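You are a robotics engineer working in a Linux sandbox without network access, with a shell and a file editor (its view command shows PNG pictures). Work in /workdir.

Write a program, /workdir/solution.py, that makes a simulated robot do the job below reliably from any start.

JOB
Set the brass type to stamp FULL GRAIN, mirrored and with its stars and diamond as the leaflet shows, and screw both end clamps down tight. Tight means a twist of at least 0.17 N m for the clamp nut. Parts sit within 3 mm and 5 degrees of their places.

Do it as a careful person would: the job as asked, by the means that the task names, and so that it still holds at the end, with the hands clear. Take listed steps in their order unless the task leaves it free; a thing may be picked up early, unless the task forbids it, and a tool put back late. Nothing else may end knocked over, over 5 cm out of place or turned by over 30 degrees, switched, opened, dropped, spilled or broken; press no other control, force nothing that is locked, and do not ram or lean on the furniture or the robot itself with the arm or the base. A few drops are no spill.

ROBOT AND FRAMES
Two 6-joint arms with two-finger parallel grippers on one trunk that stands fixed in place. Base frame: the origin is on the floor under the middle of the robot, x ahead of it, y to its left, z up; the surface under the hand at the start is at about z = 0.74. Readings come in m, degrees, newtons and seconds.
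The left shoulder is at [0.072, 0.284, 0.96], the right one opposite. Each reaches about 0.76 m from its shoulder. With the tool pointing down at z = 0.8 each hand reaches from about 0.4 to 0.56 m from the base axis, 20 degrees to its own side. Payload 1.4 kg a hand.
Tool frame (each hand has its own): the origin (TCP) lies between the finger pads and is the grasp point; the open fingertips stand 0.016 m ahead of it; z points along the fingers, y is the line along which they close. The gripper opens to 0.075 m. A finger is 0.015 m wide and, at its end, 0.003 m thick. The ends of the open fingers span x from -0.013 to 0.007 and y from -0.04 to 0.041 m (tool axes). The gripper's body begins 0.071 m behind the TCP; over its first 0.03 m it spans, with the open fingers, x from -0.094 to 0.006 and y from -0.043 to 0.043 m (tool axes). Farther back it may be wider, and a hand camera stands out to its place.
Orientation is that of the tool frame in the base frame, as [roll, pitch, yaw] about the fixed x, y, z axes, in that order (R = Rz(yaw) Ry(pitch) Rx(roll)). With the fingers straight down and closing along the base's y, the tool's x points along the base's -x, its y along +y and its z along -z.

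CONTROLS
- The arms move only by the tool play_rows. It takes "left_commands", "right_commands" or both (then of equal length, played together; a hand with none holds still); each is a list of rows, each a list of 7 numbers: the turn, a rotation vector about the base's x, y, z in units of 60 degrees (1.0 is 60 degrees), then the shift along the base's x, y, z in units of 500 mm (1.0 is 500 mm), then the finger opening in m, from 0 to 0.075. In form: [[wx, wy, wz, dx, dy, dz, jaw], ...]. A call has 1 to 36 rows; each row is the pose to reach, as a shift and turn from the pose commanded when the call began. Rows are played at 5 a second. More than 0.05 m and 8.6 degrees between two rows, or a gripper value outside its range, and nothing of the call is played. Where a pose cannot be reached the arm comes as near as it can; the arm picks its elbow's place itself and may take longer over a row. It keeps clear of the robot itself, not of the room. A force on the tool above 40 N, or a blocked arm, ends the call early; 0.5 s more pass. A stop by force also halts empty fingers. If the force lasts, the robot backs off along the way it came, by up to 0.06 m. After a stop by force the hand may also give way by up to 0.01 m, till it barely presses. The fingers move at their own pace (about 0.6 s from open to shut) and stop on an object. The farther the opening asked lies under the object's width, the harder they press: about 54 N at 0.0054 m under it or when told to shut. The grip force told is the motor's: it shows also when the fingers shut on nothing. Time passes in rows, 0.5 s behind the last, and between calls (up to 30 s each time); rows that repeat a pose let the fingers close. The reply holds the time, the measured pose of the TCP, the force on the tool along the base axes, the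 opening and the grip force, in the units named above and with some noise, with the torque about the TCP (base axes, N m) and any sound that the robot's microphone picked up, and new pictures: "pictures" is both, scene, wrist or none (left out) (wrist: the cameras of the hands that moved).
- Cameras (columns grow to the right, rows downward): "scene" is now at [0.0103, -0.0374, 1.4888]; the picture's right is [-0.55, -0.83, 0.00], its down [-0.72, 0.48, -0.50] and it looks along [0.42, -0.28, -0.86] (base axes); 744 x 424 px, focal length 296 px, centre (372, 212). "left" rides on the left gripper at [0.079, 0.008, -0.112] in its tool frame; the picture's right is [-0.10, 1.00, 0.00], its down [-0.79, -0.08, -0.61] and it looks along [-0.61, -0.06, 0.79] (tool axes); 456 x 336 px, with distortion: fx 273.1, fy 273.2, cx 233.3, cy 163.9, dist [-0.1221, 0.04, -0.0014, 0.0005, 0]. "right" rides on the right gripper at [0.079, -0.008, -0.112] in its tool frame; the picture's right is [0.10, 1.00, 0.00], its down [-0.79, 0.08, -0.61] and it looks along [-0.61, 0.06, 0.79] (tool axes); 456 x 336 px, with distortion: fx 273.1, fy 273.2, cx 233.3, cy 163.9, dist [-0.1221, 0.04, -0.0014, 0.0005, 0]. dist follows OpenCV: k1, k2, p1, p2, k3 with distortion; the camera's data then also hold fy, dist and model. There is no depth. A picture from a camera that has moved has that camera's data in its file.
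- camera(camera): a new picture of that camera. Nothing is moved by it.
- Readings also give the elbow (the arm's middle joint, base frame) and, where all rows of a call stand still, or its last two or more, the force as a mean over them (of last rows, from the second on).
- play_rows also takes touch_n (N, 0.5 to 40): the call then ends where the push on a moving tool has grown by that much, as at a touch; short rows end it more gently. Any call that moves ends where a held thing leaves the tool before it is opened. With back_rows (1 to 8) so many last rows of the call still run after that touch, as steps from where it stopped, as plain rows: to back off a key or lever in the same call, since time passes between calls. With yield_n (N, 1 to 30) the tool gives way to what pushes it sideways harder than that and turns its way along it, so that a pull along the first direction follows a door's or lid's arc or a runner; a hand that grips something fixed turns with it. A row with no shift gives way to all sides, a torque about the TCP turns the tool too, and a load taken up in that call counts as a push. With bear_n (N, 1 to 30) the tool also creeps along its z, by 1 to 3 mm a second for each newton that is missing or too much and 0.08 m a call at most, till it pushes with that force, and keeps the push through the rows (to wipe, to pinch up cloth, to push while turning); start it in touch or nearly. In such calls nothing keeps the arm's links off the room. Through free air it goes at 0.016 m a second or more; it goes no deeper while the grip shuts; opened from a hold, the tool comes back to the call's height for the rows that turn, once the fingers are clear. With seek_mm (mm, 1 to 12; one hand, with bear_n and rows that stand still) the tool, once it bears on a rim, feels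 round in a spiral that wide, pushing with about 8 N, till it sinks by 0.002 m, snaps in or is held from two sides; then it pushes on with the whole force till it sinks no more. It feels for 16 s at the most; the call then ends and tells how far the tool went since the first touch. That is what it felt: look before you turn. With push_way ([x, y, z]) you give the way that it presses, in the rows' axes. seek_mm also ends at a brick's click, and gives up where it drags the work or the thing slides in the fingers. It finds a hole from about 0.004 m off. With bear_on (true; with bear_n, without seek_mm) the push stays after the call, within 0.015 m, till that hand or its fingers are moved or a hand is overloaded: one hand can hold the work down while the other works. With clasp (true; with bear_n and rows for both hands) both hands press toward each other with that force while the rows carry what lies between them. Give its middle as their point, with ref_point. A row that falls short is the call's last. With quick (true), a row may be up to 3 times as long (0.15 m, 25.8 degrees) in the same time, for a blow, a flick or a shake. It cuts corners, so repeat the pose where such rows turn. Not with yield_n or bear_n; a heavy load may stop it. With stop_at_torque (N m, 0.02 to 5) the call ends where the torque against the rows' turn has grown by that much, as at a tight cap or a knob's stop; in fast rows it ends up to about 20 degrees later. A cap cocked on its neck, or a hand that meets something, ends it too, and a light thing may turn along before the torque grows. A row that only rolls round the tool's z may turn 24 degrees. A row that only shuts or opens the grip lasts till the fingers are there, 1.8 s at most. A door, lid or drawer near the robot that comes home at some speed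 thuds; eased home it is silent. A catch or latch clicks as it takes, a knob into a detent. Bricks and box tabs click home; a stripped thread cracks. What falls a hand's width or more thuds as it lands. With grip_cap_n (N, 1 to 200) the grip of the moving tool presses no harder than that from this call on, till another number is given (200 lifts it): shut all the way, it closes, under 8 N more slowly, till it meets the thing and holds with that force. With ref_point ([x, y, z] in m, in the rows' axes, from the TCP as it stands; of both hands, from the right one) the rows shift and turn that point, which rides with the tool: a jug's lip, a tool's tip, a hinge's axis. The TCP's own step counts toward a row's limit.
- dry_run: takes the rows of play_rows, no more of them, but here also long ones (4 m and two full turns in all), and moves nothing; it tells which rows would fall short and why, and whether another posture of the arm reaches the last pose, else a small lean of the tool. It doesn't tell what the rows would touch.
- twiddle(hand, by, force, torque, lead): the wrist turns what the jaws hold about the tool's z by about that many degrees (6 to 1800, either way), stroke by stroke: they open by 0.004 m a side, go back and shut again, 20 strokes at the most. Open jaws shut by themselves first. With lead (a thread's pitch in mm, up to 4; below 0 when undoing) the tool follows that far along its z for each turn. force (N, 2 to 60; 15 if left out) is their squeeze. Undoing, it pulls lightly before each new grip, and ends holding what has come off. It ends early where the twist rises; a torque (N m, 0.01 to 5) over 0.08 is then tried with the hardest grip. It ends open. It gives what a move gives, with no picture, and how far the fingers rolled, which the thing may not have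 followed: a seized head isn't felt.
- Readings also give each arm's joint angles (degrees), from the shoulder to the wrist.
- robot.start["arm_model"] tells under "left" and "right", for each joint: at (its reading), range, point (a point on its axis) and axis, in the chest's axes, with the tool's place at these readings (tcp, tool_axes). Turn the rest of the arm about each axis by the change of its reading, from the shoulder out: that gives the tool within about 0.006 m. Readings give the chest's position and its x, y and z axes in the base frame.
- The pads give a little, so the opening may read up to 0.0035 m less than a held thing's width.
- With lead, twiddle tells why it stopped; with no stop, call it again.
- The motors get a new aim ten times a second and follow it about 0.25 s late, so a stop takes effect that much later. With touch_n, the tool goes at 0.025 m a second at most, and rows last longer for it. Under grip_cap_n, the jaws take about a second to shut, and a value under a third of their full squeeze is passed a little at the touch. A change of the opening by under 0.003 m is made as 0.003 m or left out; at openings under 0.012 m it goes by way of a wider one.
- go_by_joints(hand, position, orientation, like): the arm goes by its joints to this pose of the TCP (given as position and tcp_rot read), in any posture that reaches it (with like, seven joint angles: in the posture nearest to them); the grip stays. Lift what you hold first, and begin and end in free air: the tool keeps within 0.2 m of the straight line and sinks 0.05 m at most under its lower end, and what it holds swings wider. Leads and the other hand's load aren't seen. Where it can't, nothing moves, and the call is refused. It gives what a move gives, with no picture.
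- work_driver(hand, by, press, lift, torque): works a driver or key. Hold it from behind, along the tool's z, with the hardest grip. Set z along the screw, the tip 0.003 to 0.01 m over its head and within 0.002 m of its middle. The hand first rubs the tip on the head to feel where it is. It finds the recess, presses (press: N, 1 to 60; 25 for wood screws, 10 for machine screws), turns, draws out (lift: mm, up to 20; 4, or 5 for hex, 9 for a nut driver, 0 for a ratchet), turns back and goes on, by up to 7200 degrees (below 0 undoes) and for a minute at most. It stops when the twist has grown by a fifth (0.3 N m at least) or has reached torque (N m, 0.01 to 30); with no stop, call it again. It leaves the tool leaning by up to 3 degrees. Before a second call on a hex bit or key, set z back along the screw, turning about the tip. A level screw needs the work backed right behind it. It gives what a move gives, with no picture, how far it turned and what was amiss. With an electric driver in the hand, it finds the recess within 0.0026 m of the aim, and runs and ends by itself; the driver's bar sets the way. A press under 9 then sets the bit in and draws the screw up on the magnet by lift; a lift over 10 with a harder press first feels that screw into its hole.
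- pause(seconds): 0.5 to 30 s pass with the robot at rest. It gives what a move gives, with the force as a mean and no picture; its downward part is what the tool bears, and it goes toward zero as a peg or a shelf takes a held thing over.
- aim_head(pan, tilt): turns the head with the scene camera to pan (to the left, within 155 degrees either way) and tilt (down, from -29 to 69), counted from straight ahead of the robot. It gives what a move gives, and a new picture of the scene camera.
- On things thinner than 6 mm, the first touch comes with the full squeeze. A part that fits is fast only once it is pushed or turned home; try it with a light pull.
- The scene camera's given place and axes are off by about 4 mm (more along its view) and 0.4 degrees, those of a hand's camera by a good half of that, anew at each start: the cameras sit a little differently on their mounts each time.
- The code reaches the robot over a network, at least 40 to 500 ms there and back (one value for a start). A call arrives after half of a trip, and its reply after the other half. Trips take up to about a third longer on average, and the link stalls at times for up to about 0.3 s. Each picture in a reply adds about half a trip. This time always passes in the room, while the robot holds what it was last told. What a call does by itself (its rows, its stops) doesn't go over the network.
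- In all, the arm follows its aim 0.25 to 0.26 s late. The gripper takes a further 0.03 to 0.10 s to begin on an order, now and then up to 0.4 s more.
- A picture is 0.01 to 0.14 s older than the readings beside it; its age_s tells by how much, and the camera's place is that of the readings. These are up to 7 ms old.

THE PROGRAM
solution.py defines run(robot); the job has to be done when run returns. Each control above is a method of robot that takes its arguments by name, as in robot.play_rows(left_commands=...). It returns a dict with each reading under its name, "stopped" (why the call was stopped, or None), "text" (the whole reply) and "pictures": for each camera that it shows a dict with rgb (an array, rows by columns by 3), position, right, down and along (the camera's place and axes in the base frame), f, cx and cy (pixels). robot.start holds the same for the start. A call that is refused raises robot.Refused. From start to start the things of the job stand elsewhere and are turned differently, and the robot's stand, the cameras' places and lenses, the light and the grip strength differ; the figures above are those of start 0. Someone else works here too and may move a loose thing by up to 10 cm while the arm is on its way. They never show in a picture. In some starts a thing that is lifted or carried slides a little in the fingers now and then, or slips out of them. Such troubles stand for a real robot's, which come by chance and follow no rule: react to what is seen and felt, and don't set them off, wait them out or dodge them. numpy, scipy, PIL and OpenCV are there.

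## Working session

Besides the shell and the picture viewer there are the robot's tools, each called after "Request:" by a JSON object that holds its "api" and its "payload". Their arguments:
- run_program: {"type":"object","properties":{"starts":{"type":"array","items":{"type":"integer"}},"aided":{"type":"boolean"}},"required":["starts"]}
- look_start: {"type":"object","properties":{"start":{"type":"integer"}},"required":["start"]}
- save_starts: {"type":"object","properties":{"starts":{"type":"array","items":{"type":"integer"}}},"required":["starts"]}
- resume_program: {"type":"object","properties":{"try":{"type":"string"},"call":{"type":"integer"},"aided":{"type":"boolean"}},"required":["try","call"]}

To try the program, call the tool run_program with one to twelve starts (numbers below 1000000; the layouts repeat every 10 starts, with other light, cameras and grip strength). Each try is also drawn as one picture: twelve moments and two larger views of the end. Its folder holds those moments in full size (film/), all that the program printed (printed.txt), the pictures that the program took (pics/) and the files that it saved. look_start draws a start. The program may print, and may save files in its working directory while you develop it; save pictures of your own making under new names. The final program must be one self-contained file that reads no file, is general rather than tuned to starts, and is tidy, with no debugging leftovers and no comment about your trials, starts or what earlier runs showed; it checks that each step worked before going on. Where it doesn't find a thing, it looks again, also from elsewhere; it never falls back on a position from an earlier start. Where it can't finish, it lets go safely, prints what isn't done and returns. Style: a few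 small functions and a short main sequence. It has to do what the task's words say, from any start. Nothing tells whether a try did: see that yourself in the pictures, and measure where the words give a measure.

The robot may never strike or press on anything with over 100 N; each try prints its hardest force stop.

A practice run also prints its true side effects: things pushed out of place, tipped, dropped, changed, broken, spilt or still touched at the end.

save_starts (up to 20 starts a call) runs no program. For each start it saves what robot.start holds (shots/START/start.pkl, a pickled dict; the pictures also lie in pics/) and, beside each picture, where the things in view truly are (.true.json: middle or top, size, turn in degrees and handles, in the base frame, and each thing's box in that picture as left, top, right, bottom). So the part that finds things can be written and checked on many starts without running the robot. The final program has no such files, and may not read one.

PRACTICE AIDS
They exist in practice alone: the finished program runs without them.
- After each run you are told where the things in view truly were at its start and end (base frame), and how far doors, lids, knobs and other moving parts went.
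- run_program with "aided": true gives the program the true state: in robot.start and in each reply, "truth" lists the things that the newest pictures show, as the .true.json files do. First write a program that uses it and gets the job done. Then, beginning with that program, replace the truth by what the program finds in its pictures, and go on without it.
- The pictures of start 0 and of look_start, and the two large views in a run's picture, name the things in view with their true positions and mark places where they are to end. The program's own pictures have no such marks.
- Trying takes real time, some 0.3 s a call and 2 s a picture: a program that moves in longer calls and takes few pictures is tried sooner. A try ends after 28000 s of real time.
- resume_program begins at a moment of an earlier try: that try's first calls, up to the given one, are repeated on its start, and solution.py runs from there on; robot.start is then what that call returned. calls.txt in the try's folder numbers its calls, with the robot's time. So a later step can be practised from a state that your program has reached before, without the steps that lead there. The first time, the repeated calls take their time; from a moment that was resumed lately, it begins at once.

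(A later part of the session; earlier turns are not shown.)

```bash
cd /workdir; ls; wc -l src/*; cat mk.sh lg.sh; cat src/a_base.py src/b_shapes.py
```

```text
__pycache__
body.py
cal0.py
cal1.py
cal2.py
cal3.py
dev.py
ds
dump.py
geo1.py
geo2.py
gl1.py
gl2.py
glyphs.pkl
hp.pkl
kin.py
lg.sh
lib0.py
mk.sh
mont.py
old
out.txt
pics
replay.py
rp
runs
runs_005_start12.pkl
runs_005_start5.pkl
seg0.py
shots
solution.py
src
start0
t0.py
t1.py
t10.py
t11.py
t12.py
t13.py
t14.py
t15.py
t16.py
t17.py
t18.py
t19.py
t2.py
t20.py
t21.py
t22.py
t23.py
t3.py
t4.py
t5.py
t6.py
t7.py
t8.py
t9.py
v
vis0.py
zoom.py
  117 src/a_base.py
  152 src/b_shapes.py
  236 src/c_see.py
   83 src/d_arm.py
   61 src/e_find.py
  164 src/f_bench.py
  152 src/g_move.py
  138 src/h_plan.py
  293 src/i_job.py
   32 src/x_exp.py
   59 src/x_survey.py
   87 src/z_dev.py
 1574 total
#!/bin/bash
# mk.sh [run checkpoint] : builds the practice version of solution.py
cd /workdir/src; cat a_base.py b_shapes.py c_see.py d_arm.py e_find.py f_bench.py g_move.py h_plan.py i_job.py z_dev.py > ../solution.py
if [ -n "$1" ]; then echo "RESUME = ('$1', $2)" >> ../solution.py; grep "CHECKPOINT $2\$" ../runs/$1/out.txt; fi
python3 -m py_compile ../solution.py
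#!/bin/bash
# lg.sh run [from-pattern] : the log without routine looks
awk "/${2:-PLAN}/{p=1} p" /workdir/runs/$1*/out.txt | grep -v 'look [a-z]* [0-9.]*s *\(holder\)\?\( \?[a-zA-Z]*\*\)\? *$' | grep -v 'changed by as much' | cut -c1-${3:-170}
"""Sets FULL GRAIN in the type holder and screws both end clamps down.

Lengths are in mm and angles in degrees; poses are 4 x 4 matrices. The arms' readings are some
degrees off, so a Kalman filter learns their errors, together with the places of the things, from
the edges that the hand cameras see. Every grasp is planned against a model of the table.
"""
import functools
import itertools
from collections import namedtuple

import cv2
import numpy as np
from numpy.linalg import inv, norm
from scipy.spatial import ConvexHull
from scipy.spatial.transform import Rotation

TABLE_Z = 740.0


class Trouble(Exception):
    """A step did not work out."""


# ---------------------------------------------------------------- poses

def pose(xyz=(0, 0, 0), turn=(0, 0, 0)):
    """The pose with this position and this rotation vector."""
    m = np.eye(4)
    m[:3, :3] = cv2.Rodrigues(np.radians(np.array(turn, float)))[0]
    m[:3, 3] = xyz
    return m


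def six(m):
    """Position and rotation vector of a pose."""
    return np.r_[m[:3, 3], Rotation.from_matrix(m[:3, :3]).as_rotvec(degrees=True)]


def spin(axis, angle):
    """The turn about the x, y or z axis (0, 1, 2), for one angle or for many."""
    a = np.radians(angle)
    m = np.tile(np.eye(4), np.shape(a) + (1, 1))
    i, j = (axis + 1) % 3, (axis + 2) % 3
    m[..., i, i] = m[..., j, j] = np.cos(a)
    m[..., j, i], m[..., i, j] = np.sin(a), -np.sin(a)
    return m


def shift(x=0.0, y=0.0, z=0.0):
    m = np.eye(4)
    m[:3, 3] = x, y, z
    return m


def nudged(m, change):
    """The pose shifted, and turned about its own origin, along the outer axes."""
    out = pose(turn=change[3:]) @ m
    out[:3, 3] = m[:3, 3] + change[:3]
    return out


def between(a, b):
    """The change that nudges pose a to pose b."""
    return np.r_[b[:3, 3] - a[:3, 3], six(b @ inv(a))[3:]]


def apply(m, points):
    return points @ np.swapaxes(m[..., :3, :3], -1, -2) + (m[:3, 3] if m.ndim == 2 else m[..., None, :3, 3])


def heading(m):
    return np.degrees(np.arctan2(m[1, 0], m[0, 0]))


def unit(v):
    return v / (norm(v, axis=-1, keepdims=True) + 1e-12)


# ---------------------------------------------------------------- kinematics

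DOWN = spin(1, 180)
AXES = 2, 1, 1, 1, 2, 0
LINKS = [shift(20), shift(z=264) @ spin(1, -90), shift(245, 0, 60), shift(74.1), shift(),
         spin(1, 90) @ shift(44, 0, 166.2)]
LOWEST, HIGHEST = np.array([[-120, -60, 32, -86, -80, -115], [120, 115, 165, 86, 80, 115.0]])


def chain(root, q):
    """The frames of the six joints and, last, that of the tool."""
    frames = [root]
    for k in range(6):
        frames.append(frames[-1] @ spin(AXES[k], q[..., k]) @ LINKS[k])
    return frames


def joints(root, tool):
    """The joint angles for one or many poses of the tool; the elbow is under 15 if out of reach."""
    tool = inv(root) @ tool
    wrist = tool[..., :3, 3] - 44 * tool[..., :3, 0] - 166.2 * tool[..., :3, 2]
    yaw = np.degrees(np.arctan2(wrist[..., 1], wrist[..., 0]))
    hand = spin(2, -yaw) @ tool
    side, pitch = np.arcsin(hand[..., 1, 2]), np.arctan2(-hand[..., 2, 2], hand[..., 0, 2])
    out = np.hypot(wrist[..., 0], wrist[..., 1]) - 20 - 74.1 * np.cos(pitch)
    up = wrist[..., 2] + 74.1 * np.sin(pitch)
    upper, fore = 264, np.hypot(245, 60)
    bend = np.arccos(np.clip((out ** 2 + up ** 2 - upper ** 2 - fore ** 2) / (2 * upper * fore), -1, 1))
    lift = np.arctan2(out, up) - np.arctan2(fore * np.sin(bend), upper + fore * np.cos(bend))
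    elbow = bend + np.arctan2(60, 245)
    rest = spin(2, -np.degrees(side)) @ spin(1, -np.degrees(pitch)) @ hand
    roll = np.arctan2(rest[..., 2, 1], rest[..., 1, 1])
    return np.stack([yaw, *np.degrees([lift, elbow, pitch - lift - elbow + np.pi / 2, side, roll])], -1)


def leeway(q):
    """How far the joints are from the ends of their useful ranges."""
    return np.minimum(q - LOWEST, HIGHEST - q).min(-1)

# ---------------------------------------------------------------- shapes

TABLE, DARK, STEEL, FLANK, BRASS, GLYPH, CAP, WOOD, PAPER, UNKNOWN = range(10)
# How each stuff shows in the features of a picture: its cool or warm tint, and whether it is also bright.
LOOKS = np.float32([(0, 0), (1, 0), (.3, 0), (.4, 0), (-1, 0), (-1, 1.5), (.9, 1), (-1, .3), (.8, 0), (0, 0)])
CONTRAST = np.zeros((10, 10, 3), np.float32)  # Colour weights that rise by about 1 from one stuff to the other.
for (_a, _b), _w in {(BRASS, TABLE): (0, 0, 1), (BRASS, STEEL): (0, 0, 1.6), (BRASS, DARK): (-5, 0, 5),
                     (BRASS, GLYPH): (0, 1, 0), (DARK, TABLE): (1.1, .4, -.5), (DARK, STEEL): (.6, .6, .6),
                     (DARK, CAP): (.4, .4, .4), (TABLE, CAP): (-3, 0, 3.4), (WOOD, TABLE): (0, 0, 1.2),
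                     (TABLE, PAPER): (-2.5, 0, 2.5), (BRASS, FLANK): (-2, 0, 3)}.items():
    CONTRAST[_a, _b], CONTRAST[_b, _a] = _w, np.negative(_w)


def prism(outline, low, high):
    return np.array([(x, y, z) for z in (low, high) for x, y in outline], float)


def box(xs, ys, zs):
    return np.array(list(itertools.product(xs, ys, zs)), float)


def ring(x, y, radius, corners=16):
    a = np.arange(corners) * 2 * np.pi / corners
    return np.c_[x + radius * np.cos(a), y + radius * np.sin(a)]


class Shape:
    """Convex solids (corners, stuff), and outlines on their tops (outline, height, stuff inside, outside)."""

    def __init__(self, solids, marks=(), step=2.0):
        self.solids, self.marks = [corners for corners, _ in solids], marks
        self.stuff = np.array([stuff for _, stuff in solids])
        self.corners = np.vstack(self.solids)
        self.middle = (self.corners.min(0) + self.corners.max(0)) / 2
        self.radius = norm(self.corners - self.middle, axis=1).max()
        hulls = [ConvexHull(corners) for corners in self.solids]
        faces = [np.unique(hull.equations.round(5), axis=0) for hull in hulls]
        self.planes = np.array([np.resize(f, (max(map(len, faces)), 4)) for f in faces])
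        lines = [(*line, k, self.stuff[k], -1) for k, hull in enumerate(hulls) for line in self.creases(hull)]
        for outline, z, inner, outer in marks:
            way = np.sign(cv2.contourArea(np.float32(outline), True))
            corners = np.c_[outline, np.full(len(outline), z)]
            for a, b in zip(corners, np.roll(corners, -1, 0)):
                out = unit(np.cross(b - a, (0, 0, way)))
                lines.append((a, b, out * 1e-6 + (0, 0, 1), out * 1e-6 - (0, 0, 1), -1, inner, outer))
        samples = [(a + (b - a) * (k + .5) / n, unit(b - a), *rest) for a, b, *rest in lines
                   for n in [max(1, int(norm(b - a) / step))] for k in range(n)]
        self.at, self.along, self.face1, self.face2, self.owner, self.inner, self.outer = map(np.array, zip(*samples))

    @staticmethod
    def creases(hull):
        for k, (facet, others) in enumerate(zip(hull.simplices, hull.neighbors)):
            for opposite, other in enumerate(others):
                one, two = hull.equations[[k, other], :3]
                if other > k and one @ two < 0.999:
                    yield *hull.points[np.delete(facet, opposite)], one, two

    def hits(self, eye, rays):
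        """For each ray and solid, at how many ray lengths the ray enters it."""
        slope = (rays @ self.planes[..., :3].reshape(-1, 3).T).reshape(len(rays), *self.planes.shape[:2])
        steps = -(self.planes[..., :3] @ eye + self.planes[..., 3]) / (slope + 1e-12)
        enter, leave = np.where(slope < 0, steps, -np.inf).max(2), np.where(slope < 0, np.inf, steps).min(2)
        return np.where((enter < leave) & (enter > 0), enter, np.inf)

    def distance(self, points):
        """About how far the points lie outside the shape."""
        return (points @ self.planes[..., :3].reshape(-1, 3).T + self.planes[..., 3].ravel()).reshape(
            len(points), *self.planes.shape[:2]).max(2).min(1)


# Width of each type, and its sign as it prints (outlines in 0.096 mm, holes after a bar).
TYPES = {
    'star': (12, '0,54 12,21 47,27 24,0 47,-27 12,-21 0,-54 -12,-21 -47,-27 -24,0 -47,27 -12,21'),
    'diamond': (9, '0,52 33,0 0,-52 -33,0'),
    'F': (13, '-52,-70 -52,70 52,70 52,47 -23,47 -23,4 50,4 50,-19 -23,-19 -23,-70'),
    'U': (14, '-61,70 -32,70 -32,-16 -24,-40 0,-49 24,-40 32,-16 32,70 61,70 61,-17 53,-47 32,-66 0,-72 '
              '-32,-66 -53,-47 -61,-17'),
    'L': (13, '-52,70 -23,70 -23,-47 52,-47 52,-70 -52,-70'),
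    'G': (15, '64,34 48,60 4,72 -35,64 -60,39 -68,0 -60,-39 -35,-64 4,-72 40,-66 68,-48 68,4 6,4 6,-18 42,-18 '
              '42,-37 4,-49 -28,-36 -39,0 -28,36 4,49 27,43 38,27'),
    'R': (16, '-64,-70 -64,70 10,70 37,65 54,49 59,27 52,3 27,-12 64,-70 31,-70 -1,-16 -35,-16 -35,-70|'
              '-35,6 7,6 24,12 29,26 24,41 6,47 -35,47'),
    'A': (16, '-68,-70 -17,70 17,70 68,-70 39,-70 26,-34 -26,-34 -39,-70|-19,-12 0,48 19,-12'),
    'I': (8, '-15,-70 -15,70 15,70 15,-70'),
    'N': (14, '-60,-70 -60,70 -26,70 34,-38 34,70 60,70 60,-70 26,-70 -34,38 -34,-70'),
    'E': (14, '-57,-70 -57,70 53,70 53,47 -28,47 -28,12 47,12 47,-10 -28,-10 -28,-47 57,-47 57,-70'),
    'T': (15, '-60,70 60,70 60,47 15,47 15,-70 -15,-70 -15,47 -60,47'),
    'O': (16, '0,72 37,64 61,39 70,0 61,-39 37,-64 0,-72 -37,-64 -61,-39 -70,0 -61,39 -37,64|'
              '0,49 30,36 40,0 30,-36 0,-49 -30,-36 -40,0 -30,36')}
TEXT = ['star', *'FULL', 'diamond', *'GRAIN', 'star']
TYPE_HEIGHT, SHOULDER = 23.0, 21.3
BASE_TOP, FLOOR, WALL_TOP, CHANNEL_END, STUD, STUD_TOP = 12.0, 34.0, 42.0, 79.3, 118.0, 33.5
FOOT, HOLE, THREAD_TOP, SLIDE = 6.0, 13.0, 24.0, 11.0
PAD_FRONT, PAD_BACK, TIP = 7.0, -3.5, 16.0


def glyph(name):
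    """The mirrored outlines of a sign, as seen on its type from above."""
    return [np.array([p.split(',') for p in loop.split()], float) * (-.096, .096) for loop in TYPES[name][1].split('|')]


def type_shape(name):
    half = TYPES[name][0] / 2
    return Shape([(box((-half, half), (-10, 10), (0, SHOULDER)), BRASS)],
                 [(loop, TYPE_HEIGHT, *((BRASS, GLYPH) if k else (GLYPH, BRASS))) for k, loop in enumerate(glyph(name))])


def holder_shape():
    solids = [(box((-137.7, 137.7), (-29.7, 29.7), (0, BASE_TOP)), DARK)]
    for ys, top in ((-10.5, 10.5), FLOOR), ((-16.4, -10.5), WALL_TOP), ((10.5, 16.4), WALL_TOP):
        solids += [(box((-CHANNEL_END, CHANNEL_END), ys, zs), stuff)
                   for zs, stuff in (((BASE_TOP, top - .2), FLANK), ((top - .2, top), STEEL))]
    solids += [(prism(ring(x, 0, 3, 10), BASE_TOP, STUD_TOP), STEEL) for x in (-STUD, STUD)]
    return Shape(solids, [(ring(x, y, 3.5, 8), BASE_TOP + 1, STEEL, DARK) for x in (-68, 68) for y in (-24, 24)], step=3)


def finger_solids(side, opening):
    """A finger in the tool frame: its pointed end and its thick root."""
    levels = [(TIP, PAD_BACK, 0, 2.85), (-11, -28.3, .3, 7.6), (-46, -85, 4, 22)]
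    rings = [box((PAD_FRONT, back), side * (opening / 2 + np.array(ys)), (z,)) for z, back, *ys in levels]
    return [np.vstack(rings[:2]), np.vstack(rings[1:])]


def fingers(opening):
    return Shape([pair for side in (1, -1) for pair in zip(finger_solids(side, opening), (DARK, UNKNOWN))], step=1.5)


@functools.cache
def hand_points(shut, opened):
    """Points all over the hand, with the room that its fingers sweep between two openings."""
    points = [(x, side * y, z) for z in (16, 14, 12, 9, 6, 3, 0, -4, -8, -13, -19, -26, -35, -46) for side in (1, -1)
              for back, thick in [[np.interp(z, (-46, -11, TIP), ends) for ends in ((-85, -28.3, PAD_BACK), (22, 7.6, 2.85))]]
              for x in np.linspace(back, PAD_FRONT, 4 + (16 - z) // 8) for y in np.linspace(shut / 2, opened / 2 + thick, 3)]
    return np.vstack([points, box(np.linspace(-98, 10, 7), np.linspace(-62, 62, 8), (-55, -105)),
                      apply(shift(85, 0, -118) @ spin(1, -38), box((-22, 0, 22), (-26, -9, 9, 26), (-22, -7, 7, 22))),
                      box((20, 35, 50), (-10, 10), [-95]), box((-85, -44, -3), (-40, 0, 40), (-170, -240))])


SHAPES = {name: type_shape(name) for name in TYPES}
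SHAPES['holder'] = holder_shape()
SHAPES['clamp'] = Shape([(box((-25, -21), (-11, 11), (FOOT, 34)), DARK), (box((-25, 25), (-11, 11), (0, FOOT)), DARK)])
SHAPES['nut'] = Shape([(prism(ring(0, 0, 12.2), 10, 22), STEEL), (prism(ring(0, 0, 6), 0, 10), STEEL)],
                      [(ring(0, 0, 11.8), 22, CAP, TABLE), (ring(0, 0, 3.3, 24), 22, DARK, CAP)])

SHAPES['board'] = Shape([(box((-82, 82), (-85, 85), (0, 13)), WOOD), (box((-73, 73), (-76, 76), (13, 32)), UNKNOWN)], step=5)
SHAPES['leaflet'] = Shape([(apply(spin(0, -32), box((-212, 212), (0, 3), (z, z + 24))), PAPER if z < 80 else UNKNOWN)
                           for z in range(0, 310, 24)], step=10)
SHAPES['chest'] = Shape([(box((-150, 151), (-420, 420), (0, 153)), UNKNOWN)], step=500)
SHAPES['surroundings'] = Shape([(box(*sides), UNKNOWN) for sides in (
    ((-900, -385), (-120, 130), (0, 80)), ((-900, -385), (130, 600), (0, 255)), ((570, 900), (-600, 600), (0, 255)))], step=500)
PARTS = TEXT + ['clamp', 'nut'] * 2
PERIOD = dict.fromkeys(SHAPES, 360) | dict.fromkeys(['star', 'diamond', *'INO'], 180) | {'nut': 15}  # Of the symmetry.
```

```bash
cd /workdir; cat src/c_see.py src/d_arm.py
```

```text
# ---------------------------------------------------------------- estimation

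class Belief:
    """Mean and covariance of everything that is estimated."""

    def __init__(self):
        self.x, self.cov = np.zeros(0), np.zeros((0, 0))

    def add(self, sigma, mean=0.0):
        known = len(self.x)
        self.x = np.r_[self.x, np.zeros(len(sigma)) + mean]
        self.cov = np.pad(self.cov, (0, len(sigma)))
        self.cov[known:, known:] = np.diag(np.square(sigma))
        return np.arange(known, len(self.x))

    def forget(self, slots, keep, sigma):
        self.x[slots] *= keep
        self.cov[slots] *= keep
        self.cov[:, slots] *= keep
        self.cov[slots, slots] += (1 - keep ** 2) * np.square(sigma)

    def spread(self, function, slots):
        """For a pose that depends on these slots: its covariance, and the filter's gain for it."""
        centre = function(self.x)
        steps = np.eye(len(self.x))[slots] * 0.01
        slope = np.array([between(centre, function(self.x + step)) for step in steps]).T * 100
        cross = self.cov[:, slots] @ slope.T
        own = slope @ cross[slots] + np.diag(np.square([.08, .08, .2, .1, .1, .1]))
        return own, cross @ inv(own)


class Thing:
    """A thing that lies on the table, sits on another thing (its base), or rides in the tool frame of an arm."""

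    def __init__(self, belief, name, place, sigma, shape=None):
        self.belief, self.name, self.shape = belief, name, shape or SHAPES[name]
        self.own, self.seen, self.clarity = belief.add(sigma), None, np.inf
        self.put(place, sigma)

    def put(self, place, sigma, arm=None, base=None):
        self.belief.forget(self.own, 0, sigma)
        self.guess, self.arm, self.base = place, arm, base
        self.slots = np.r_[self.own, base.own] if base else self.own

    def at(self, x=None):
        place = nudged(self.guess, (self.belief.x if x is None else x)[self.own])
        return self.base.at(x) @ place if self.base else place

    def loosen(self, sigma):
        """Allows for it having shifted by about this much."""
        self.belief.cov[self.own, self.own] += np.square(sigma)


# ---------------------------------------------------------------- pictures

Fit = namedtuple('Fit', 'share change cov')  # The share of edges that agree, less a toll for a great change.


def sample(image, pixels):
    flat = np.float32(pixels).reshape(len(pixels), -1, 2)
    found = cv2.remap(image, flat, None, cv2.INTER_CUBIC, borderMode=cv2.BORDER_REPLICATE)
    return found.reshape(pixels.shape[:-1] + image.shape[2:])


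def fill(image, outline, value, border=0):
    outline = np.int32(np.round(np.clip(outline, -3e4, 3e4) * 16))
    cv2.fillPoly(image, [outline], value, shift=4)
    if border:
        cv2.polylines(image, [outline], True, value, int(2 * border), shift=4)


class View:
    """A picture, in linear colours in which the table is white, with the pose of its camera."""

    def __init__(self, belief, picture, eye, slots, arm=None):
        self.belief, self.eye, self.slots, self.arm = belief, eye, slots, arm
        self.focal = np.array([picture['f'], picture.get('fy', picture['f'])])
        self.centre, self.lens = np.array([picture['cx'], picture['cy']]), np.array(picture.get('dist', [0.0] * 5))
        self.colour = (np.float32(picture['rgb']) / 255) ** 2.2
        self.free = np.zeros(self.colour.shape[:2], np.uint8)
        self.free[4:-4, 4:-4] = 1

    def balance(self, pixels):
        """Scales the colours by those of the table, which most of these pixels show."""
        colours = sample(self.colour, pixels[self.shows(pixels)])
        light = colours.sum(1)
        self.colour /= np.median(colours[light >= np.percentile(light, 50)], 0)
        red, green, blue = np.moveaxis(cv2.GaussianBlur(self.colour, (0, 0), .6), -1, 0)
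        tint = np.clip(9 * (blue - red) / (red + green + blue + .1), -1, 1)
        shine = np.clip(cv2.dilate(green * (tint < -.9), np.ones((21, 21))), .5, 1)
        self.features = np.dstack([tint, tint ** 2 * np.clip(3 * green / shine - 1.2, 0, 1.5)])

    def pixels(self, points):
        """Where points of the camera's frame show."""
        x, y = np.moveaxis(points[..., :2] / np.maximum(points[..., 2:], 1), -1, 0)
        k1, k2, p1, p2, _ = self.lens
        r2 = np.minimum(x * x + y * y, 2)
        gain = 1 + k1 * r2 + k2 * r2 * r2
        bent = x * gain + 2 * p1 * x * y + p2 * (r2 + 2 * x * x), y * gain + p1 * (r2 + 2 * y * y) + 2 * p2 * x * y
        return np.stack(bent, -1) * self.focal + self.centre

    def rays(self, pixels):
        flat = cv2.undistortPoints(((pixels - self.centre) / self.focal).reshape(-1, 1, 2), np.eye(3), self.lens)
        return np.c_[flat[:, 0], np.ones(len(flat))]

    def ground(self, pixels, height):
        """Where these pixels lie in the base frame, at this height above the table."""
        eye = self.eye(self.belief.x)
        rays = self.rays(pixels) @ eye[:3, :3].T
        return eye[:3, 3] + rays * (TABLE_Z + height - eye[2, 3]) / np.minimum(rays[:, 2:], -.01)

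    def clarity(self, point):
        """How many pixels a millimetre of a level face there takes up, at the least."""
        sight = self.eye(self.belief.x)[:3, 3] - point
        return self.focal[0] * sight[2] / (sight @ sight)

    def cover(self, bodies, border):
        """Which pixels the bodies (shape, pose) cover, with a border."""
        rows, columns = self.free.shape
        grid = np.mgrid[.5:columns:2, .5:rows:2].T
        mask = np.isfinite(cast(bodies, self.rays(grid))[0]).reshape(grid.shape[:2])
        return cv2.dilate(np.uint8(mask).repeat(2, 0).repeat(2, 1), np.ones((2 * border + 1,) * 2)) > 0

    def shows(self, pixels):
        u, v = np.moveaxis(np.clip(pixels, 0, np.array(self.free.shape[::-1]) - 1).round().astype(int), -1, 0)
        return self.free[v, u] > 0

    def relative(self, thing, x):
        """The pose of a thing in the camera's frame."""
        return inv(self.arm.mount(x) if thing.arm else self.eye(x)) @ thing.at(x)

    def bodies(self, things, skip=None):
        """Shapes and poses of the things in the camera's frame."""
        back, mount = inv(self.eye(self.belief.x)), inv(self.arm.mount(self.belief.x)) if self.arm else None
        return [(thing.shape, (mount if thing.arm else back) @ thing.at())
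                for thing in things if thing is not skip and thing.arm in (None, self.arm)]


def cast(bodies, rays):
    """Depth and stuff of the first of the bodies (shape, pose) that each ray of the camera meets."""
    depth, stuff, ways = np.full(len(rays), np.inf), np.full(len(rays), TABLE), unit(rays)
    for shape, place in bodies:
        middle = apply(place, shape.middle)
        near = np.flatnonzero(middle @ middle - np.maximum(ways @ middle, 0) ** 2 < shape.radius ** 2)
        if not len(near):
            continue
        hits = shape.hits(inv(place)[:3, 3], rays[near] @ place[:3, :3])
        first = hits.min(1) < depth[near]
        depth[near[first]], stuff[near[first]] = hits.min(1)[first], shape.stuff[hits.argmin(1)[first]]
    return depth, stuff


def edges(view, shape, place, others):
    """The edges of a shape that show well: pixels, normals, colour weights and how they move with the pose."""
    turn, points = place[:3, :3].T, apply(place, shape.at)
    rim = ((shape.face1 @ turn) * points).sum(1) * ((shape.face2 @ turn) * points).sum(1) < 0
    k = np.flatnonzero(rim & view.shows(view.pixels(points)) & (points[:, 2] > 30))
    points, out = points[k], unit(np.cross(shape.along[k] @ turn, points[k]))
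    out *= np.sign((out * ((shape.face1[k] + shape.face2[k]) @ turn)).sum(1, keepdims=True))
    own = shape.hits(inv(place)[:3, 3], points @ turn.T)
    own[shape.owner[k, None] == np.arange(own.shape[1])] = np.inf
    clear = np.minimum(own.min(1), cast(others, points)[0]) > 1 - 0.7 / points[:, 2]
    depth, beyond = cast([(shape, place)] + others, points + out * points[:, 2:] * 2 / view.focal[0])
    weights = CONTRAST[shape.inner[k], np.where(shape.outer[k] < 0, beyond, shape.outer[k])]
    good = clear & (depth > 1 - 4 / points[:, 2]) & weights.any(1)
    points, out, k = points[good], out[good], k[good]
    pixels = view.pixels(points)
    normals = unit(view.pixels(points + shape.along[k] @ turn * .01) - pixels)[:, ::-1] * (1, -1)
    normals *= np.sign(((view.pixels(points + out * .01) - pixels) * normals).sum(1, keepdims=True))
    moves = [np.eye(3)[i] if i < 3 else np.cross(np.radians(np.eye(3)[i - 3]), points - place[:3, 3]) for i in range(6)]
    return pixels, normals, weights[good], np.stack([view.pixels(points + m * .01) - pixels for m in moves], -1) * 100


def snap(view, pixels, normals, weights, reach):
    """How far along each normal the edge lies, and how strong it is."""
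    steps = np.arange(-reach - 1, reach + 1.01, .5)
    line = pixels[:, None] + steps[:, None] * normals[:, None]
    aside = normals[:, None, ::-1] * (.6, -.6)
    profile = np.einsum('nsc,nc->ns', sample(view.colour, line + aside) + sample(view.colour, line - aside), weights)
    rise, steps = (profile[:, 4:] + profile[:, 3:-1] - profile[:, 1:-3] - profile[:, :-4]) / 6, steps[2:-2]
    peaks = np.where((rise[:, 1:-1] >= rise[:, :-2]) & (rise[:, 1:-1] >= rise[:, 2:]), rise[:, 1:-1], 0)
    rows, k = np.arange(len(rise)), (peaks * np.exp(-.5 * (steps[1:-1] / reach) ** 2)).argmax(1)
    before, peak, after = (rise[rows, k + i] for i in range(3))
    return steps[k + 1] + np.clip((before - after) / np.minimum(before - 2 * peak + after, -1e-9), -1, 1) / 4, peaks[rows, k]


def rough_fit(view, found, prior, boldness):
    """The change of pose that puts the edges on contrast, by sampling ever more closely."""
    pixels, normals, weights, moves = (a[::max(1, len(a) // 120)] for a in found)
    mean, cov, chance = np.zeros(6), prior * boldness, np.random.default_rng(0)
    for _ in range(9):
        width = np.sqrt(np.einsum('nik,kl,nil->n', moves, cov, moves).mean())
        if width < 1.5:
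            break
        gap = np.clip(width / 3, 1.5, 6)
        soft = cv2.GaussianBlur(np.minimum(view.colour, 1.3), (0, 0), gap / 2)
        tries = chance.multivariate_normal(mean, cov, 500)
        spots = pixels + np.einsum('nik,mk->mni', moves, tries)
        rise = ((sample(soft, spots + gap * normals) - sample(soft, spots - gap * normals)) * weights).sum(2)
        score = np.where(view.shows(spots), np.tanh(rise * 3), .2).mean(1)
        best = tries[np.argsort(-score + .004 * ((tries @ inv(prior)) * tries).sum(1))[:25]]
        mean, cov = best.mean(0), np.cov(best.T) + cov * .1
    return mean


def fine_fit(view, shape, place, prior, others, change):
    """Draws the edges of a shape to those of the picture, beginning with a change of its pose."""
    stiff = np.pad(inv(prior), (0, 1))
    stiff[6, 6] = 0.3 ** -2  # The last unknown is how far light spills over dark edges.
    for reach in (4, 2.5, 2):
        pixels, normals, weights, moves = edges(view, shape, nudged(place, change), others)
        if len(pixels) < 10:
            return Fit(0, change, prior)
        offset, strength = snap(view, pixels, normals, weights, reach)
        slope = np.c_[np.einsum('nik,ni->nk', moves, normals), np.sign(weights.sum(1))]
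        wanted, miss = offset + slope[:, :6] @ change, offset
        for scale in (reach / 2, reach / 3, reach / 4, reach / 4):
            trust = np.clip(strength / .05 - .5, 0, 1) / (1 + (miss / scale) ** 2) / (.12 * max(1, len(miss) / 30))
            cov = inv(stiff + (slope.T * trust) @ slope)
            solved = cov @ (slope.T * trust) @ wanted
            miss = wanted - slope @ solved
        change = solved[:6]
    return Fit(np.mean((strength > .04) & (abs(miss) < 1)) - change @ inv(prior) @ change / 150, change, cov[:6, :6])


def fit(view, shape, place, prior, others):
    """The best fit of a shape to the picture; None if it is hidden."""
    found, fits = edges(view, shape, place, others), []
    if len(found[0]) < 10:
        return None
    for boldness in 1, .2, 2.5, .5, 0:
        start = rough_fit(view, found, prior, boldness)
        fits.append(fine_fit(view, shape, place, prior, others, start))
        if fits[-1].share > .85 or not start.any() and boldness >= 1:
            break
    return max(fits, key=lambda one: one.share)
# ---------------------------------------------------------------- arms

SLACK = [.5, .5, .4, .12, .12, .12]  # What the error model leaves over at one pose.


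def read_pose(reply, side):
    m = shift(*np.multiply(reply[side + '_position'], 1000))
    m[:3, :3] = Rotation.from_euler('xyz', reply[side + '_tcp_rot'], degrees=True).as_matrix()
    return m


def camera_pose(picture):
    m = shift(*np.multiply(picture['position'], 1000))
    m[:3, :3] = Rotation.from_matrix(np.c_[picture['right'], picture['down'], picture['along']]).as_matrix()
    return m


class ArmModel:
    """Tells where an arm's tool and camera truly are, given what its motors read."""

    def __init__(self, belief, side):
        self.belief, self.side, sign = belief, side, 1 if side == 'left' else -1
        self.root = shift(60, 300 * sign, 960)
        self.nominal_mount = shift(79.5, 7.8 * sign, -111.7) @ spin(2, 90 + 5.6 * sign) @ spin(0, -37.7)
        self.root_slots = belief.add([6, 6, 6, .6, .6, .6], [0, 0, 0, 0, -.75, 0])
        self.joint_slots = belief.add([2, 2, 2, 2.5, 3, 4])
        self.sag_slots = belief.add([0, .15, .2, .3, .5, 0], [0, 0, 0, .5, .8, 0])
        self.tool_slots = belief.add([.7, .7, .7, .3, .3, .3])
        self.slack_slots = belief.add(SLACK)
        self.mount_slots = belief.add([2.2, 1.8, 2.5, .25, .25, .25])
        self.slots = np.arange(self.root_slots[0], self.mount_slots[-1] + 1)
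        self.usual = belief.x[self.slots], np.sqrt(belief.cov[self.slots, self.slots])

    def forget(self):
        """Drops what has been learnt about the joints."""
        mean, sigma = self.usual
        self.belief.forget(self.slots[:-6], 0, sigma[:-6])
        self.belief.x[self.slots[:-6]] = mean[:-6]

    def loads(self, q):
        """The torques of the arm's own weight on its joints."""
        frames = chain(self.root, q)
        spots = [frame[..., :3, 3] for frame in frames]
        masses = [(1.3, (spots[1] + spots[2]) / 2), (1.0, (spots[2] + spots[3]) / 2), (.7, spots[4]),
                  (.8, (frames[6] @ shift(-40, 0, -80))[..., :3, 3])]
        torques = np.zeros_like(q)
        for k in range(1, 5):
            moment = sum(np.cross(at - spots[k], (0, 0, -.0098 * mass)) for mass, at in masses[k - 1:])
            torques[..., k] = (moment * frames[k][..., :3, AXES[k]]).sum(-1)
        return torques

    def truth(self, reading):
        """The true pose of the tool at this reading, as a function of the estimates."""
        q = joints(self.root, reading)
        loads = self.loads(q)

        def tool(x):
            bent = q + x[self.joint_slots] + x[self.sag_slots] * loads
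            end = chain(nudged(self.root, x[self.root_slots]), bent)[-1] @ nudged(np.eye(4), x[self.tool_slots])
            return nudged(end, x[self.slack_slots])
        return tool

    def angles(self, tool):
        """What the joints read when the tool truly is at one or many poses."""
        x = self.belief.x
        bent = joints(nudged(self.root, x[self.root_slots]), tool @ inv(nudged(np.eye(4), x[self.tool_slots])))
        q = bent - x[self.joint_slots]
        return q - x[self.sag_slots] * self.loads(q)

    def reading_for(self, tool):
        reading = chain(self.root, self.angles(tool))[-1]
        return reading @ inv(self.truth(reading)(self.belief.x)) @ tool

    def mount(self, x):
        return nudged(self.nominal_mount, x[self.mount_slots])

    def view(self, picture, reading, opening):
        """The picture of the hand's camera, with the gripper masked out."""
        tool = self.truth(reading)
        view = View(self.belief, picture, lambda x: tool(x) @ self.mount(x), self.slots, self)
        view.free[view.cover([(fingers(opening), inv(self.mount(self.belief.x)))], 3)] = 0
        view.free[240:] = 0
        return view
```

```bash
cd /workdir; cat src/e_find.py src/f_bench.py
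```

```text
# ---------------------------------------------------------------- finding things

def locate(view, thing, others, needed=.52):
    """Fits a thing to the picture and updates the belief. Tells whether it is there, or None if it is hidden."""
    belief, slots = thing.belief, np.r_[view.slots, thing.slots]
    before = belief.x.copy()
    for _ in range(3):
        prior, gain = belief.spread(lambda x: view.relative(thing, x), slots)
        found = fit(view, thing.shape, view.relative(thing, belief.x), prior, view.bodies(others, thing))
        if found is None or found.share < needed:
            belief.x = before
            return found and False
        _, change, cov = found
        belief.x = belief.x + gain @ change
        if norm(change) < 6:
            break
    belief.cov = belief.cov - gain @ (prior - cov) @ gain.T
    return True


def paint(view, shape, place):
    """The features that a shape at this pose would show, and the pixel at which that patch begins."""
    solids = sorted(zip((apply(place, solid) for solid in shape.solids), shape.stuff), key=lambda s: -norm(s[0].mean(0)))
    outlines = [(cv2.convexHull(np.float32(view.pixels(points)))[:, 0], stuff) for points, stuff in solids]
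    outlines += [(view.pixels(apply(place, np.c_[outline, np.full(len(outline), z)])), stuff)
                 for outline, z, stuff, _ in shape.marks if place[:3, 2] @ place[:3, 3] + z < 0]
    corners = np.clip(np.vstack([outline for outline, _ in outlines]), -200, 900)
    low = np.floor(corners.min(0)) - 2
    size = np.int32(corners.max(0) - low + 4)[::-1]
    stuffs = np.zeros(size * 2, np.uint8)
    for outline, stuff in outlines:
        fill(stuffs, (outline - low) * 2 + .5, int(stuff))
    return cv2.GaussianBlur(LOOKS[stuffs], (0, 0), 2)[::2, ::2], low


def best_guesses(view, features, guesses, reach):
    """Slides each guess (name, pose on the table) to where it looks most like the picture; best first."""
    rated, pad, back = [], 300, inv(view.eye(view.belief.x))
    features = cv2.copyMakeBorder(features, pad, pad + 400, pad, pad + 400, cv2.BORDER_CONSTANT)
    for name, place in guesses:
        patch, low = paint(view, SHAPES[name], back @ place)
        u, v = np.int32(low) + pad - reach
        window = features[v:v + len(patch) + 2 * reach, u:u + patch.shape[1] + 2 * reach]
        match = cv2.matchTemplate(window, patch, cv2.TM_CCORR) - np.square(patch).sum() / 2
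        _, score, _, offset = cv2.minMaxLoc(match)
        rated.append((score, name, place, np.subtract(offset, reach)))
    for score, name, place, offset in sorted(rated, key=lambda guess: -guess[0]):
        middle = apply(place, SHAPES[name].middle)
        moved = view.ground(view.pixels(apply(back, middle[None])) + offset, middle[2] - TABLE_Z)[0]
        yield score, name, shift(*(moved - middle)) @ place


def blobs(view, features):
    """Patches that are warmer or cooler than the table: place, whether warm, and size in pixels."""
    eye = view.eye(view.belief.x)[:3, 3]
    for warm, mask in (True, features[..., 0] < -.8), (False, features[..., 0] > .45):
        _, _, stats, middles = cv2.connectedComponentsWithStats(cv2.morphologyEx(np.uint8(mask), cv2.MORPH_OPEN, np.ones((3, 3))))
        for (*_, width, height, area), point in zip(stats[1:], view.ground(middles, 15)[1:]):
            if 80 < area * (norm(point - eye) / view.focal[0]) ** 2 < 5000:
                yield point, warm, max(width, height)

# ---------------------------------------------------------------- the table

class Relief:
    """How high the things stand at each spot of the table, all widened by a margin."""

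    def __init__(self, things, margin, floor=0):
        self.height = np.full((3600, 2400), floor, np.uint8)
        for points in sorted((apply(thing.at(), solid) for thing in things if not thing.arm for solid in thing.shape.solids),
                             key=lambda points: points[:, 2].max()):
            top = int(np.clip(round(points[:, 2].max() - TABLE_Z), floor, 255))
            fill(self.height, cv2.convexHull(np.float32(self.cells(points))), top, 2 * margin)

    @staticmethod
    def cells(points):
        return (points[..., :2] + (200, 900)) * 2

    def room(self, poses, points):
        """For each pose of these points, how far they stay above everything."""
        points = apply(poses, points)
        cells = np.clip(self.cells(points) + .5, 0, (2399, 3599)).astype(int)
        return (points[..., 2] - TABLE_Z - self.height[cells[..., 1], cells[..., 0]]).min(-1)


class Bench:
    """The things that have been found, and the spots that are worth a look."""

    def __init__(self):
        self.belief, self.holder, self.hints = Belief(), None, []
        self.things = [Thing(self.belief, 'chest', shift(z=TABLE_Z), [0] * 6)]

    def named(self, name):
        return [thing for thing in self.things if thing.name == name]

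    def lose(self, part):
        """Forgets a part, all but the spot where to look for it."""
        if part in self.things:
            self.things.remove(part)
        self.hints.insert(0, np.r_[(part.arm.tool @ part.at() if part.arm else part.at())[:2, 3], TABLE_Z + 15])

    def inside(self, points):
        """Whether points lie in the work area round the holder."""
        across, away = np.moveaxis(apply(inv(self.holder.at()), points)[..., :2], -1, 0)
        return (abs(across - 80) < 460) & (abs(away - 40) < 360)

    def unexplained(self, view, things):
        return view.features * (view.free & ~view.cover(view.bodies(things), 3))[..., None]

    def overview(self, picture):
        """Finds holder, board and leaflet in a picture of the scene camera, and notes where the parts seem to be."""
        slots, eye = self.belief.add([4, 4, 6, .4, .4, .4]), camera_pose(picture)
        view = View(self.belief, picture, lambda x: nudged(eye, x[slots]), slots)
        view.balance(view.pixels(apply(inv(eye), box(range(250, 650, 20), range(-400, 400, 20), [TABLE_Z]))))
        if not self.holder:
            self.holder = self.find_large(view, 'holder', shift(z=TABLE_Z), (380, 500), range(-420, 421, 140), range(-150, -29, 10))
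            self.things.append(Thing(self.belief, 'surroundings', self.holder.at(), [0] * 6))
        for name, *ranges in ('board', (-270, 270), (-80, 40), (-10, 0, 10)), ('leaflet', (-60, 60), (180, 270), range(-10, 11, 5)):
            if not self.named(name):
                self.find_large(view, name, self.holder.at(), *ranges)
        patches = [point for point, _, _ in blobs(view, self.unexplained(view, self.things)) if self.inside(point)]
        self.hints = sorted(patches, key=lambda point: point[1])

    def doubt_everything(self):
        spots = box(range(-320, 461, 40), range(-240, 301, 40), [15])
        spots = apply(self.holder.at(), spots[np.argsort(norm(spots - (100, 0, 0), axis=1))])
        self.hints += list(spots[Relief(self.things, 0).room(np.eye(4), spots[:, None]) > 0])

    def find_large(self, view, name, frame, xs, ys, yaws):
        features = self.unexplained(view, self.things)
        if name == 'leaflet':
            features = np.minimum(abs(features), .6)
        guesses = [(name, frame @ shift(x, y) @ spin(2, yaw)) for x, y, yaw in box(xs, ys, yaws)]
        for _, _, place in itertools.islice(best_guesses(view, features - cv2.blur(features, (41, 41)), guesses, 25), 10):
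            thing = Thing(self.belief, name, place, [15, 15, .1, .05, .05, 6])
            if locate(view, thing, self.things, .5):
                self.things.append(thing)
                return thing
        raise Trouble(f'the {name} is not to be seen')

    def visible(self, view, points, skip=None, within=330):
        """Which of these points a picture shows from close by."""
        points = apply(inv(view.eye(self.belief.x)), points)
        clear = cast(view.bodies(self.things, skip), points)[0] > .98
        return clear & view.shows(view.pixels(points)) & (norm(points, axis=1) < within)

    def in_view(self, view, thing):
        """The share of a thing's upper edges that the picture shows."""
        points = apply(thing.at(), thing.shape.at)
        framed = view.shows(view.pixels(apply(inv(view.eye(self.belief.x)), points))).mean()
        return min(framed, self.visible(view, points[points[:, 2] >= np.median(points[:, 2])], thing).mean())

    def observe(self, view):
        """Brings all that is known up to date with a picture of a hand's camera."""
        pixels = np.mgrid[8:450:10, 8:240:10].T.reshape(-1, 2) * 1.0
        bare = np.isinf(cast(view.bodies(self.things), view.rays(pixels))[0]) & self.inside(view.ground(pixels, 0))
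        view.balance(pixels[bare] if view.shows(pixels[bare]).sum() > 20 else pixels)
        if not view.arm.calibrated:
            self.holder.seen = locate(view, self.holder, self.things, .72)
            return
        eye, doubted = view.eye(self.belief.x)[:3, 3], []
        for thing in sorted(self.things, key=lambda thing: (thing.name != 'holder', norm(thing.at()[:3, 3] - eye))):
            thing.seen = None
            if thing.arm is view.arm or thing is self.holder or thing.name == 'board':
                thing.seen = locate(view, thing, self.things)
            elif thing.name in (*TYPES, *PARTS) and not thing.arm and (share := self.in_view(view, thing)) > .5:
                thing.seen = locate(view, thing, self.things)
                clearer = 1.15 * thing.clarity < min(view.clarity(thing.at()[:3, 3]), 1.4)
                if share > .9 and not thing.base and (not thing.seen or clearer):
                    doubted.append(thing)
        self.discover(view, doubted)
        self.update_hints(view)

    def update_hints(self, view):
        """Drops the spots that a picture shows well, and adds the patches in it that nothing explains."""
        self.hints = [spot for spot in self.hints if view.clarity(spot) < .9
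                      or not self.visible(view, spot + box((-18, 18), (-18, 18), [15])).all()]
        self.hints += [point for point, _, _ in blobs(view, self.unexplained(view, self.things))
                       if self.inside(point) and view.clarity(point) > .4]
        parts = [apply(thing.at(), thing.shape.middle) for thing in self.things if thing.name in PARTS and not thing.arm]
        self.hints = [spot for spot in self.hints if all(norm(spot - part) > 18 for part in parts)]

    def discover(self, view, doubted):
        """Adds the parts that are new in a picture, and drops doubted ones that are plainly gone."""
        for thing in doubted:
            middle = view.pixels(apply(view.relative(thing, self.belief.x), thing.shape.at))
            if np.mean(sample(view.features, middle)[:, 0] * np.sign(LOOKS[thing.shape.stuff[0], 0])) < .1:
                self.things.remove(thing)
        tried = []
        while True:
            sure = [thing for thing in self.things if thing not in doubted]
            features = self.unexplained(view, sure)
            new = [blob for blob in blobs(view, features) if self.inside(blob[0])
                   and view.clarity(blob[0]) > .7 and all(norm(blob[0] - old) > 4 for old in tried)]
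            if not new:
                return
            for point, warm, size in new:
                tried.append(point)
                part = self.identify(view, features, point, warm, size, sure)
                if part:
                    same = [thing for thing in doubted if thing in self.things and norm((thing.at() - part.at())[:2, 3]) < 15]
                    if same:
                        vars(same[0]).update(vars(part))
                        doubted.remove(same[0])
                    else:
                        self.things.append(part)
                    break

    def identify(self, view, features, point, warm, size, others):
        """The part that a patch shows, if any."""
        guesses = [(name, shift(*point[:2], TABLE_Z) @ spin(2, yaw)) for name in (TYPES if warm else ('clamp', 'nut'))
                   for yaw in range(0, PERIOD[name], 15)]
        back, fitted = inv(view.eye(self.belief.x)), []
        for _, name, place in itertools.islice(best_guesses(view, features, guesses, size // 3 + 2), 4):
            along = np.kron(np.eye(2), back[:3, :3])
            prior = along @ np.diag(np.square([1.5, 1.5, .7, .3, .3, 7])) @ along.T
            found = fit(view, SHAPES[name], back @ place, prior, view.bodies(others))
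            if found and found.share > .58:
                fitted.append((name, inv(back) @ nudged(back @ place, found.change)))
        for _, name, place in itertools.islice(best_guesses(view, features, fitted, 0), 1):
            turns = name != 'nut'
            part = Thing(self.belief, name, shift(*place[:2, 3], TABLE_Z) @ spin(2, turns * heading(place)), [8, 8, .1, .05, .05, 8 * turns])
            if self.inside(place[:3, 3]) and self.in_view(view, part) > .9 and locate(view, part, others, .7):
                part.seen, part.clarity = True, view.clarity(point)
                return part
```

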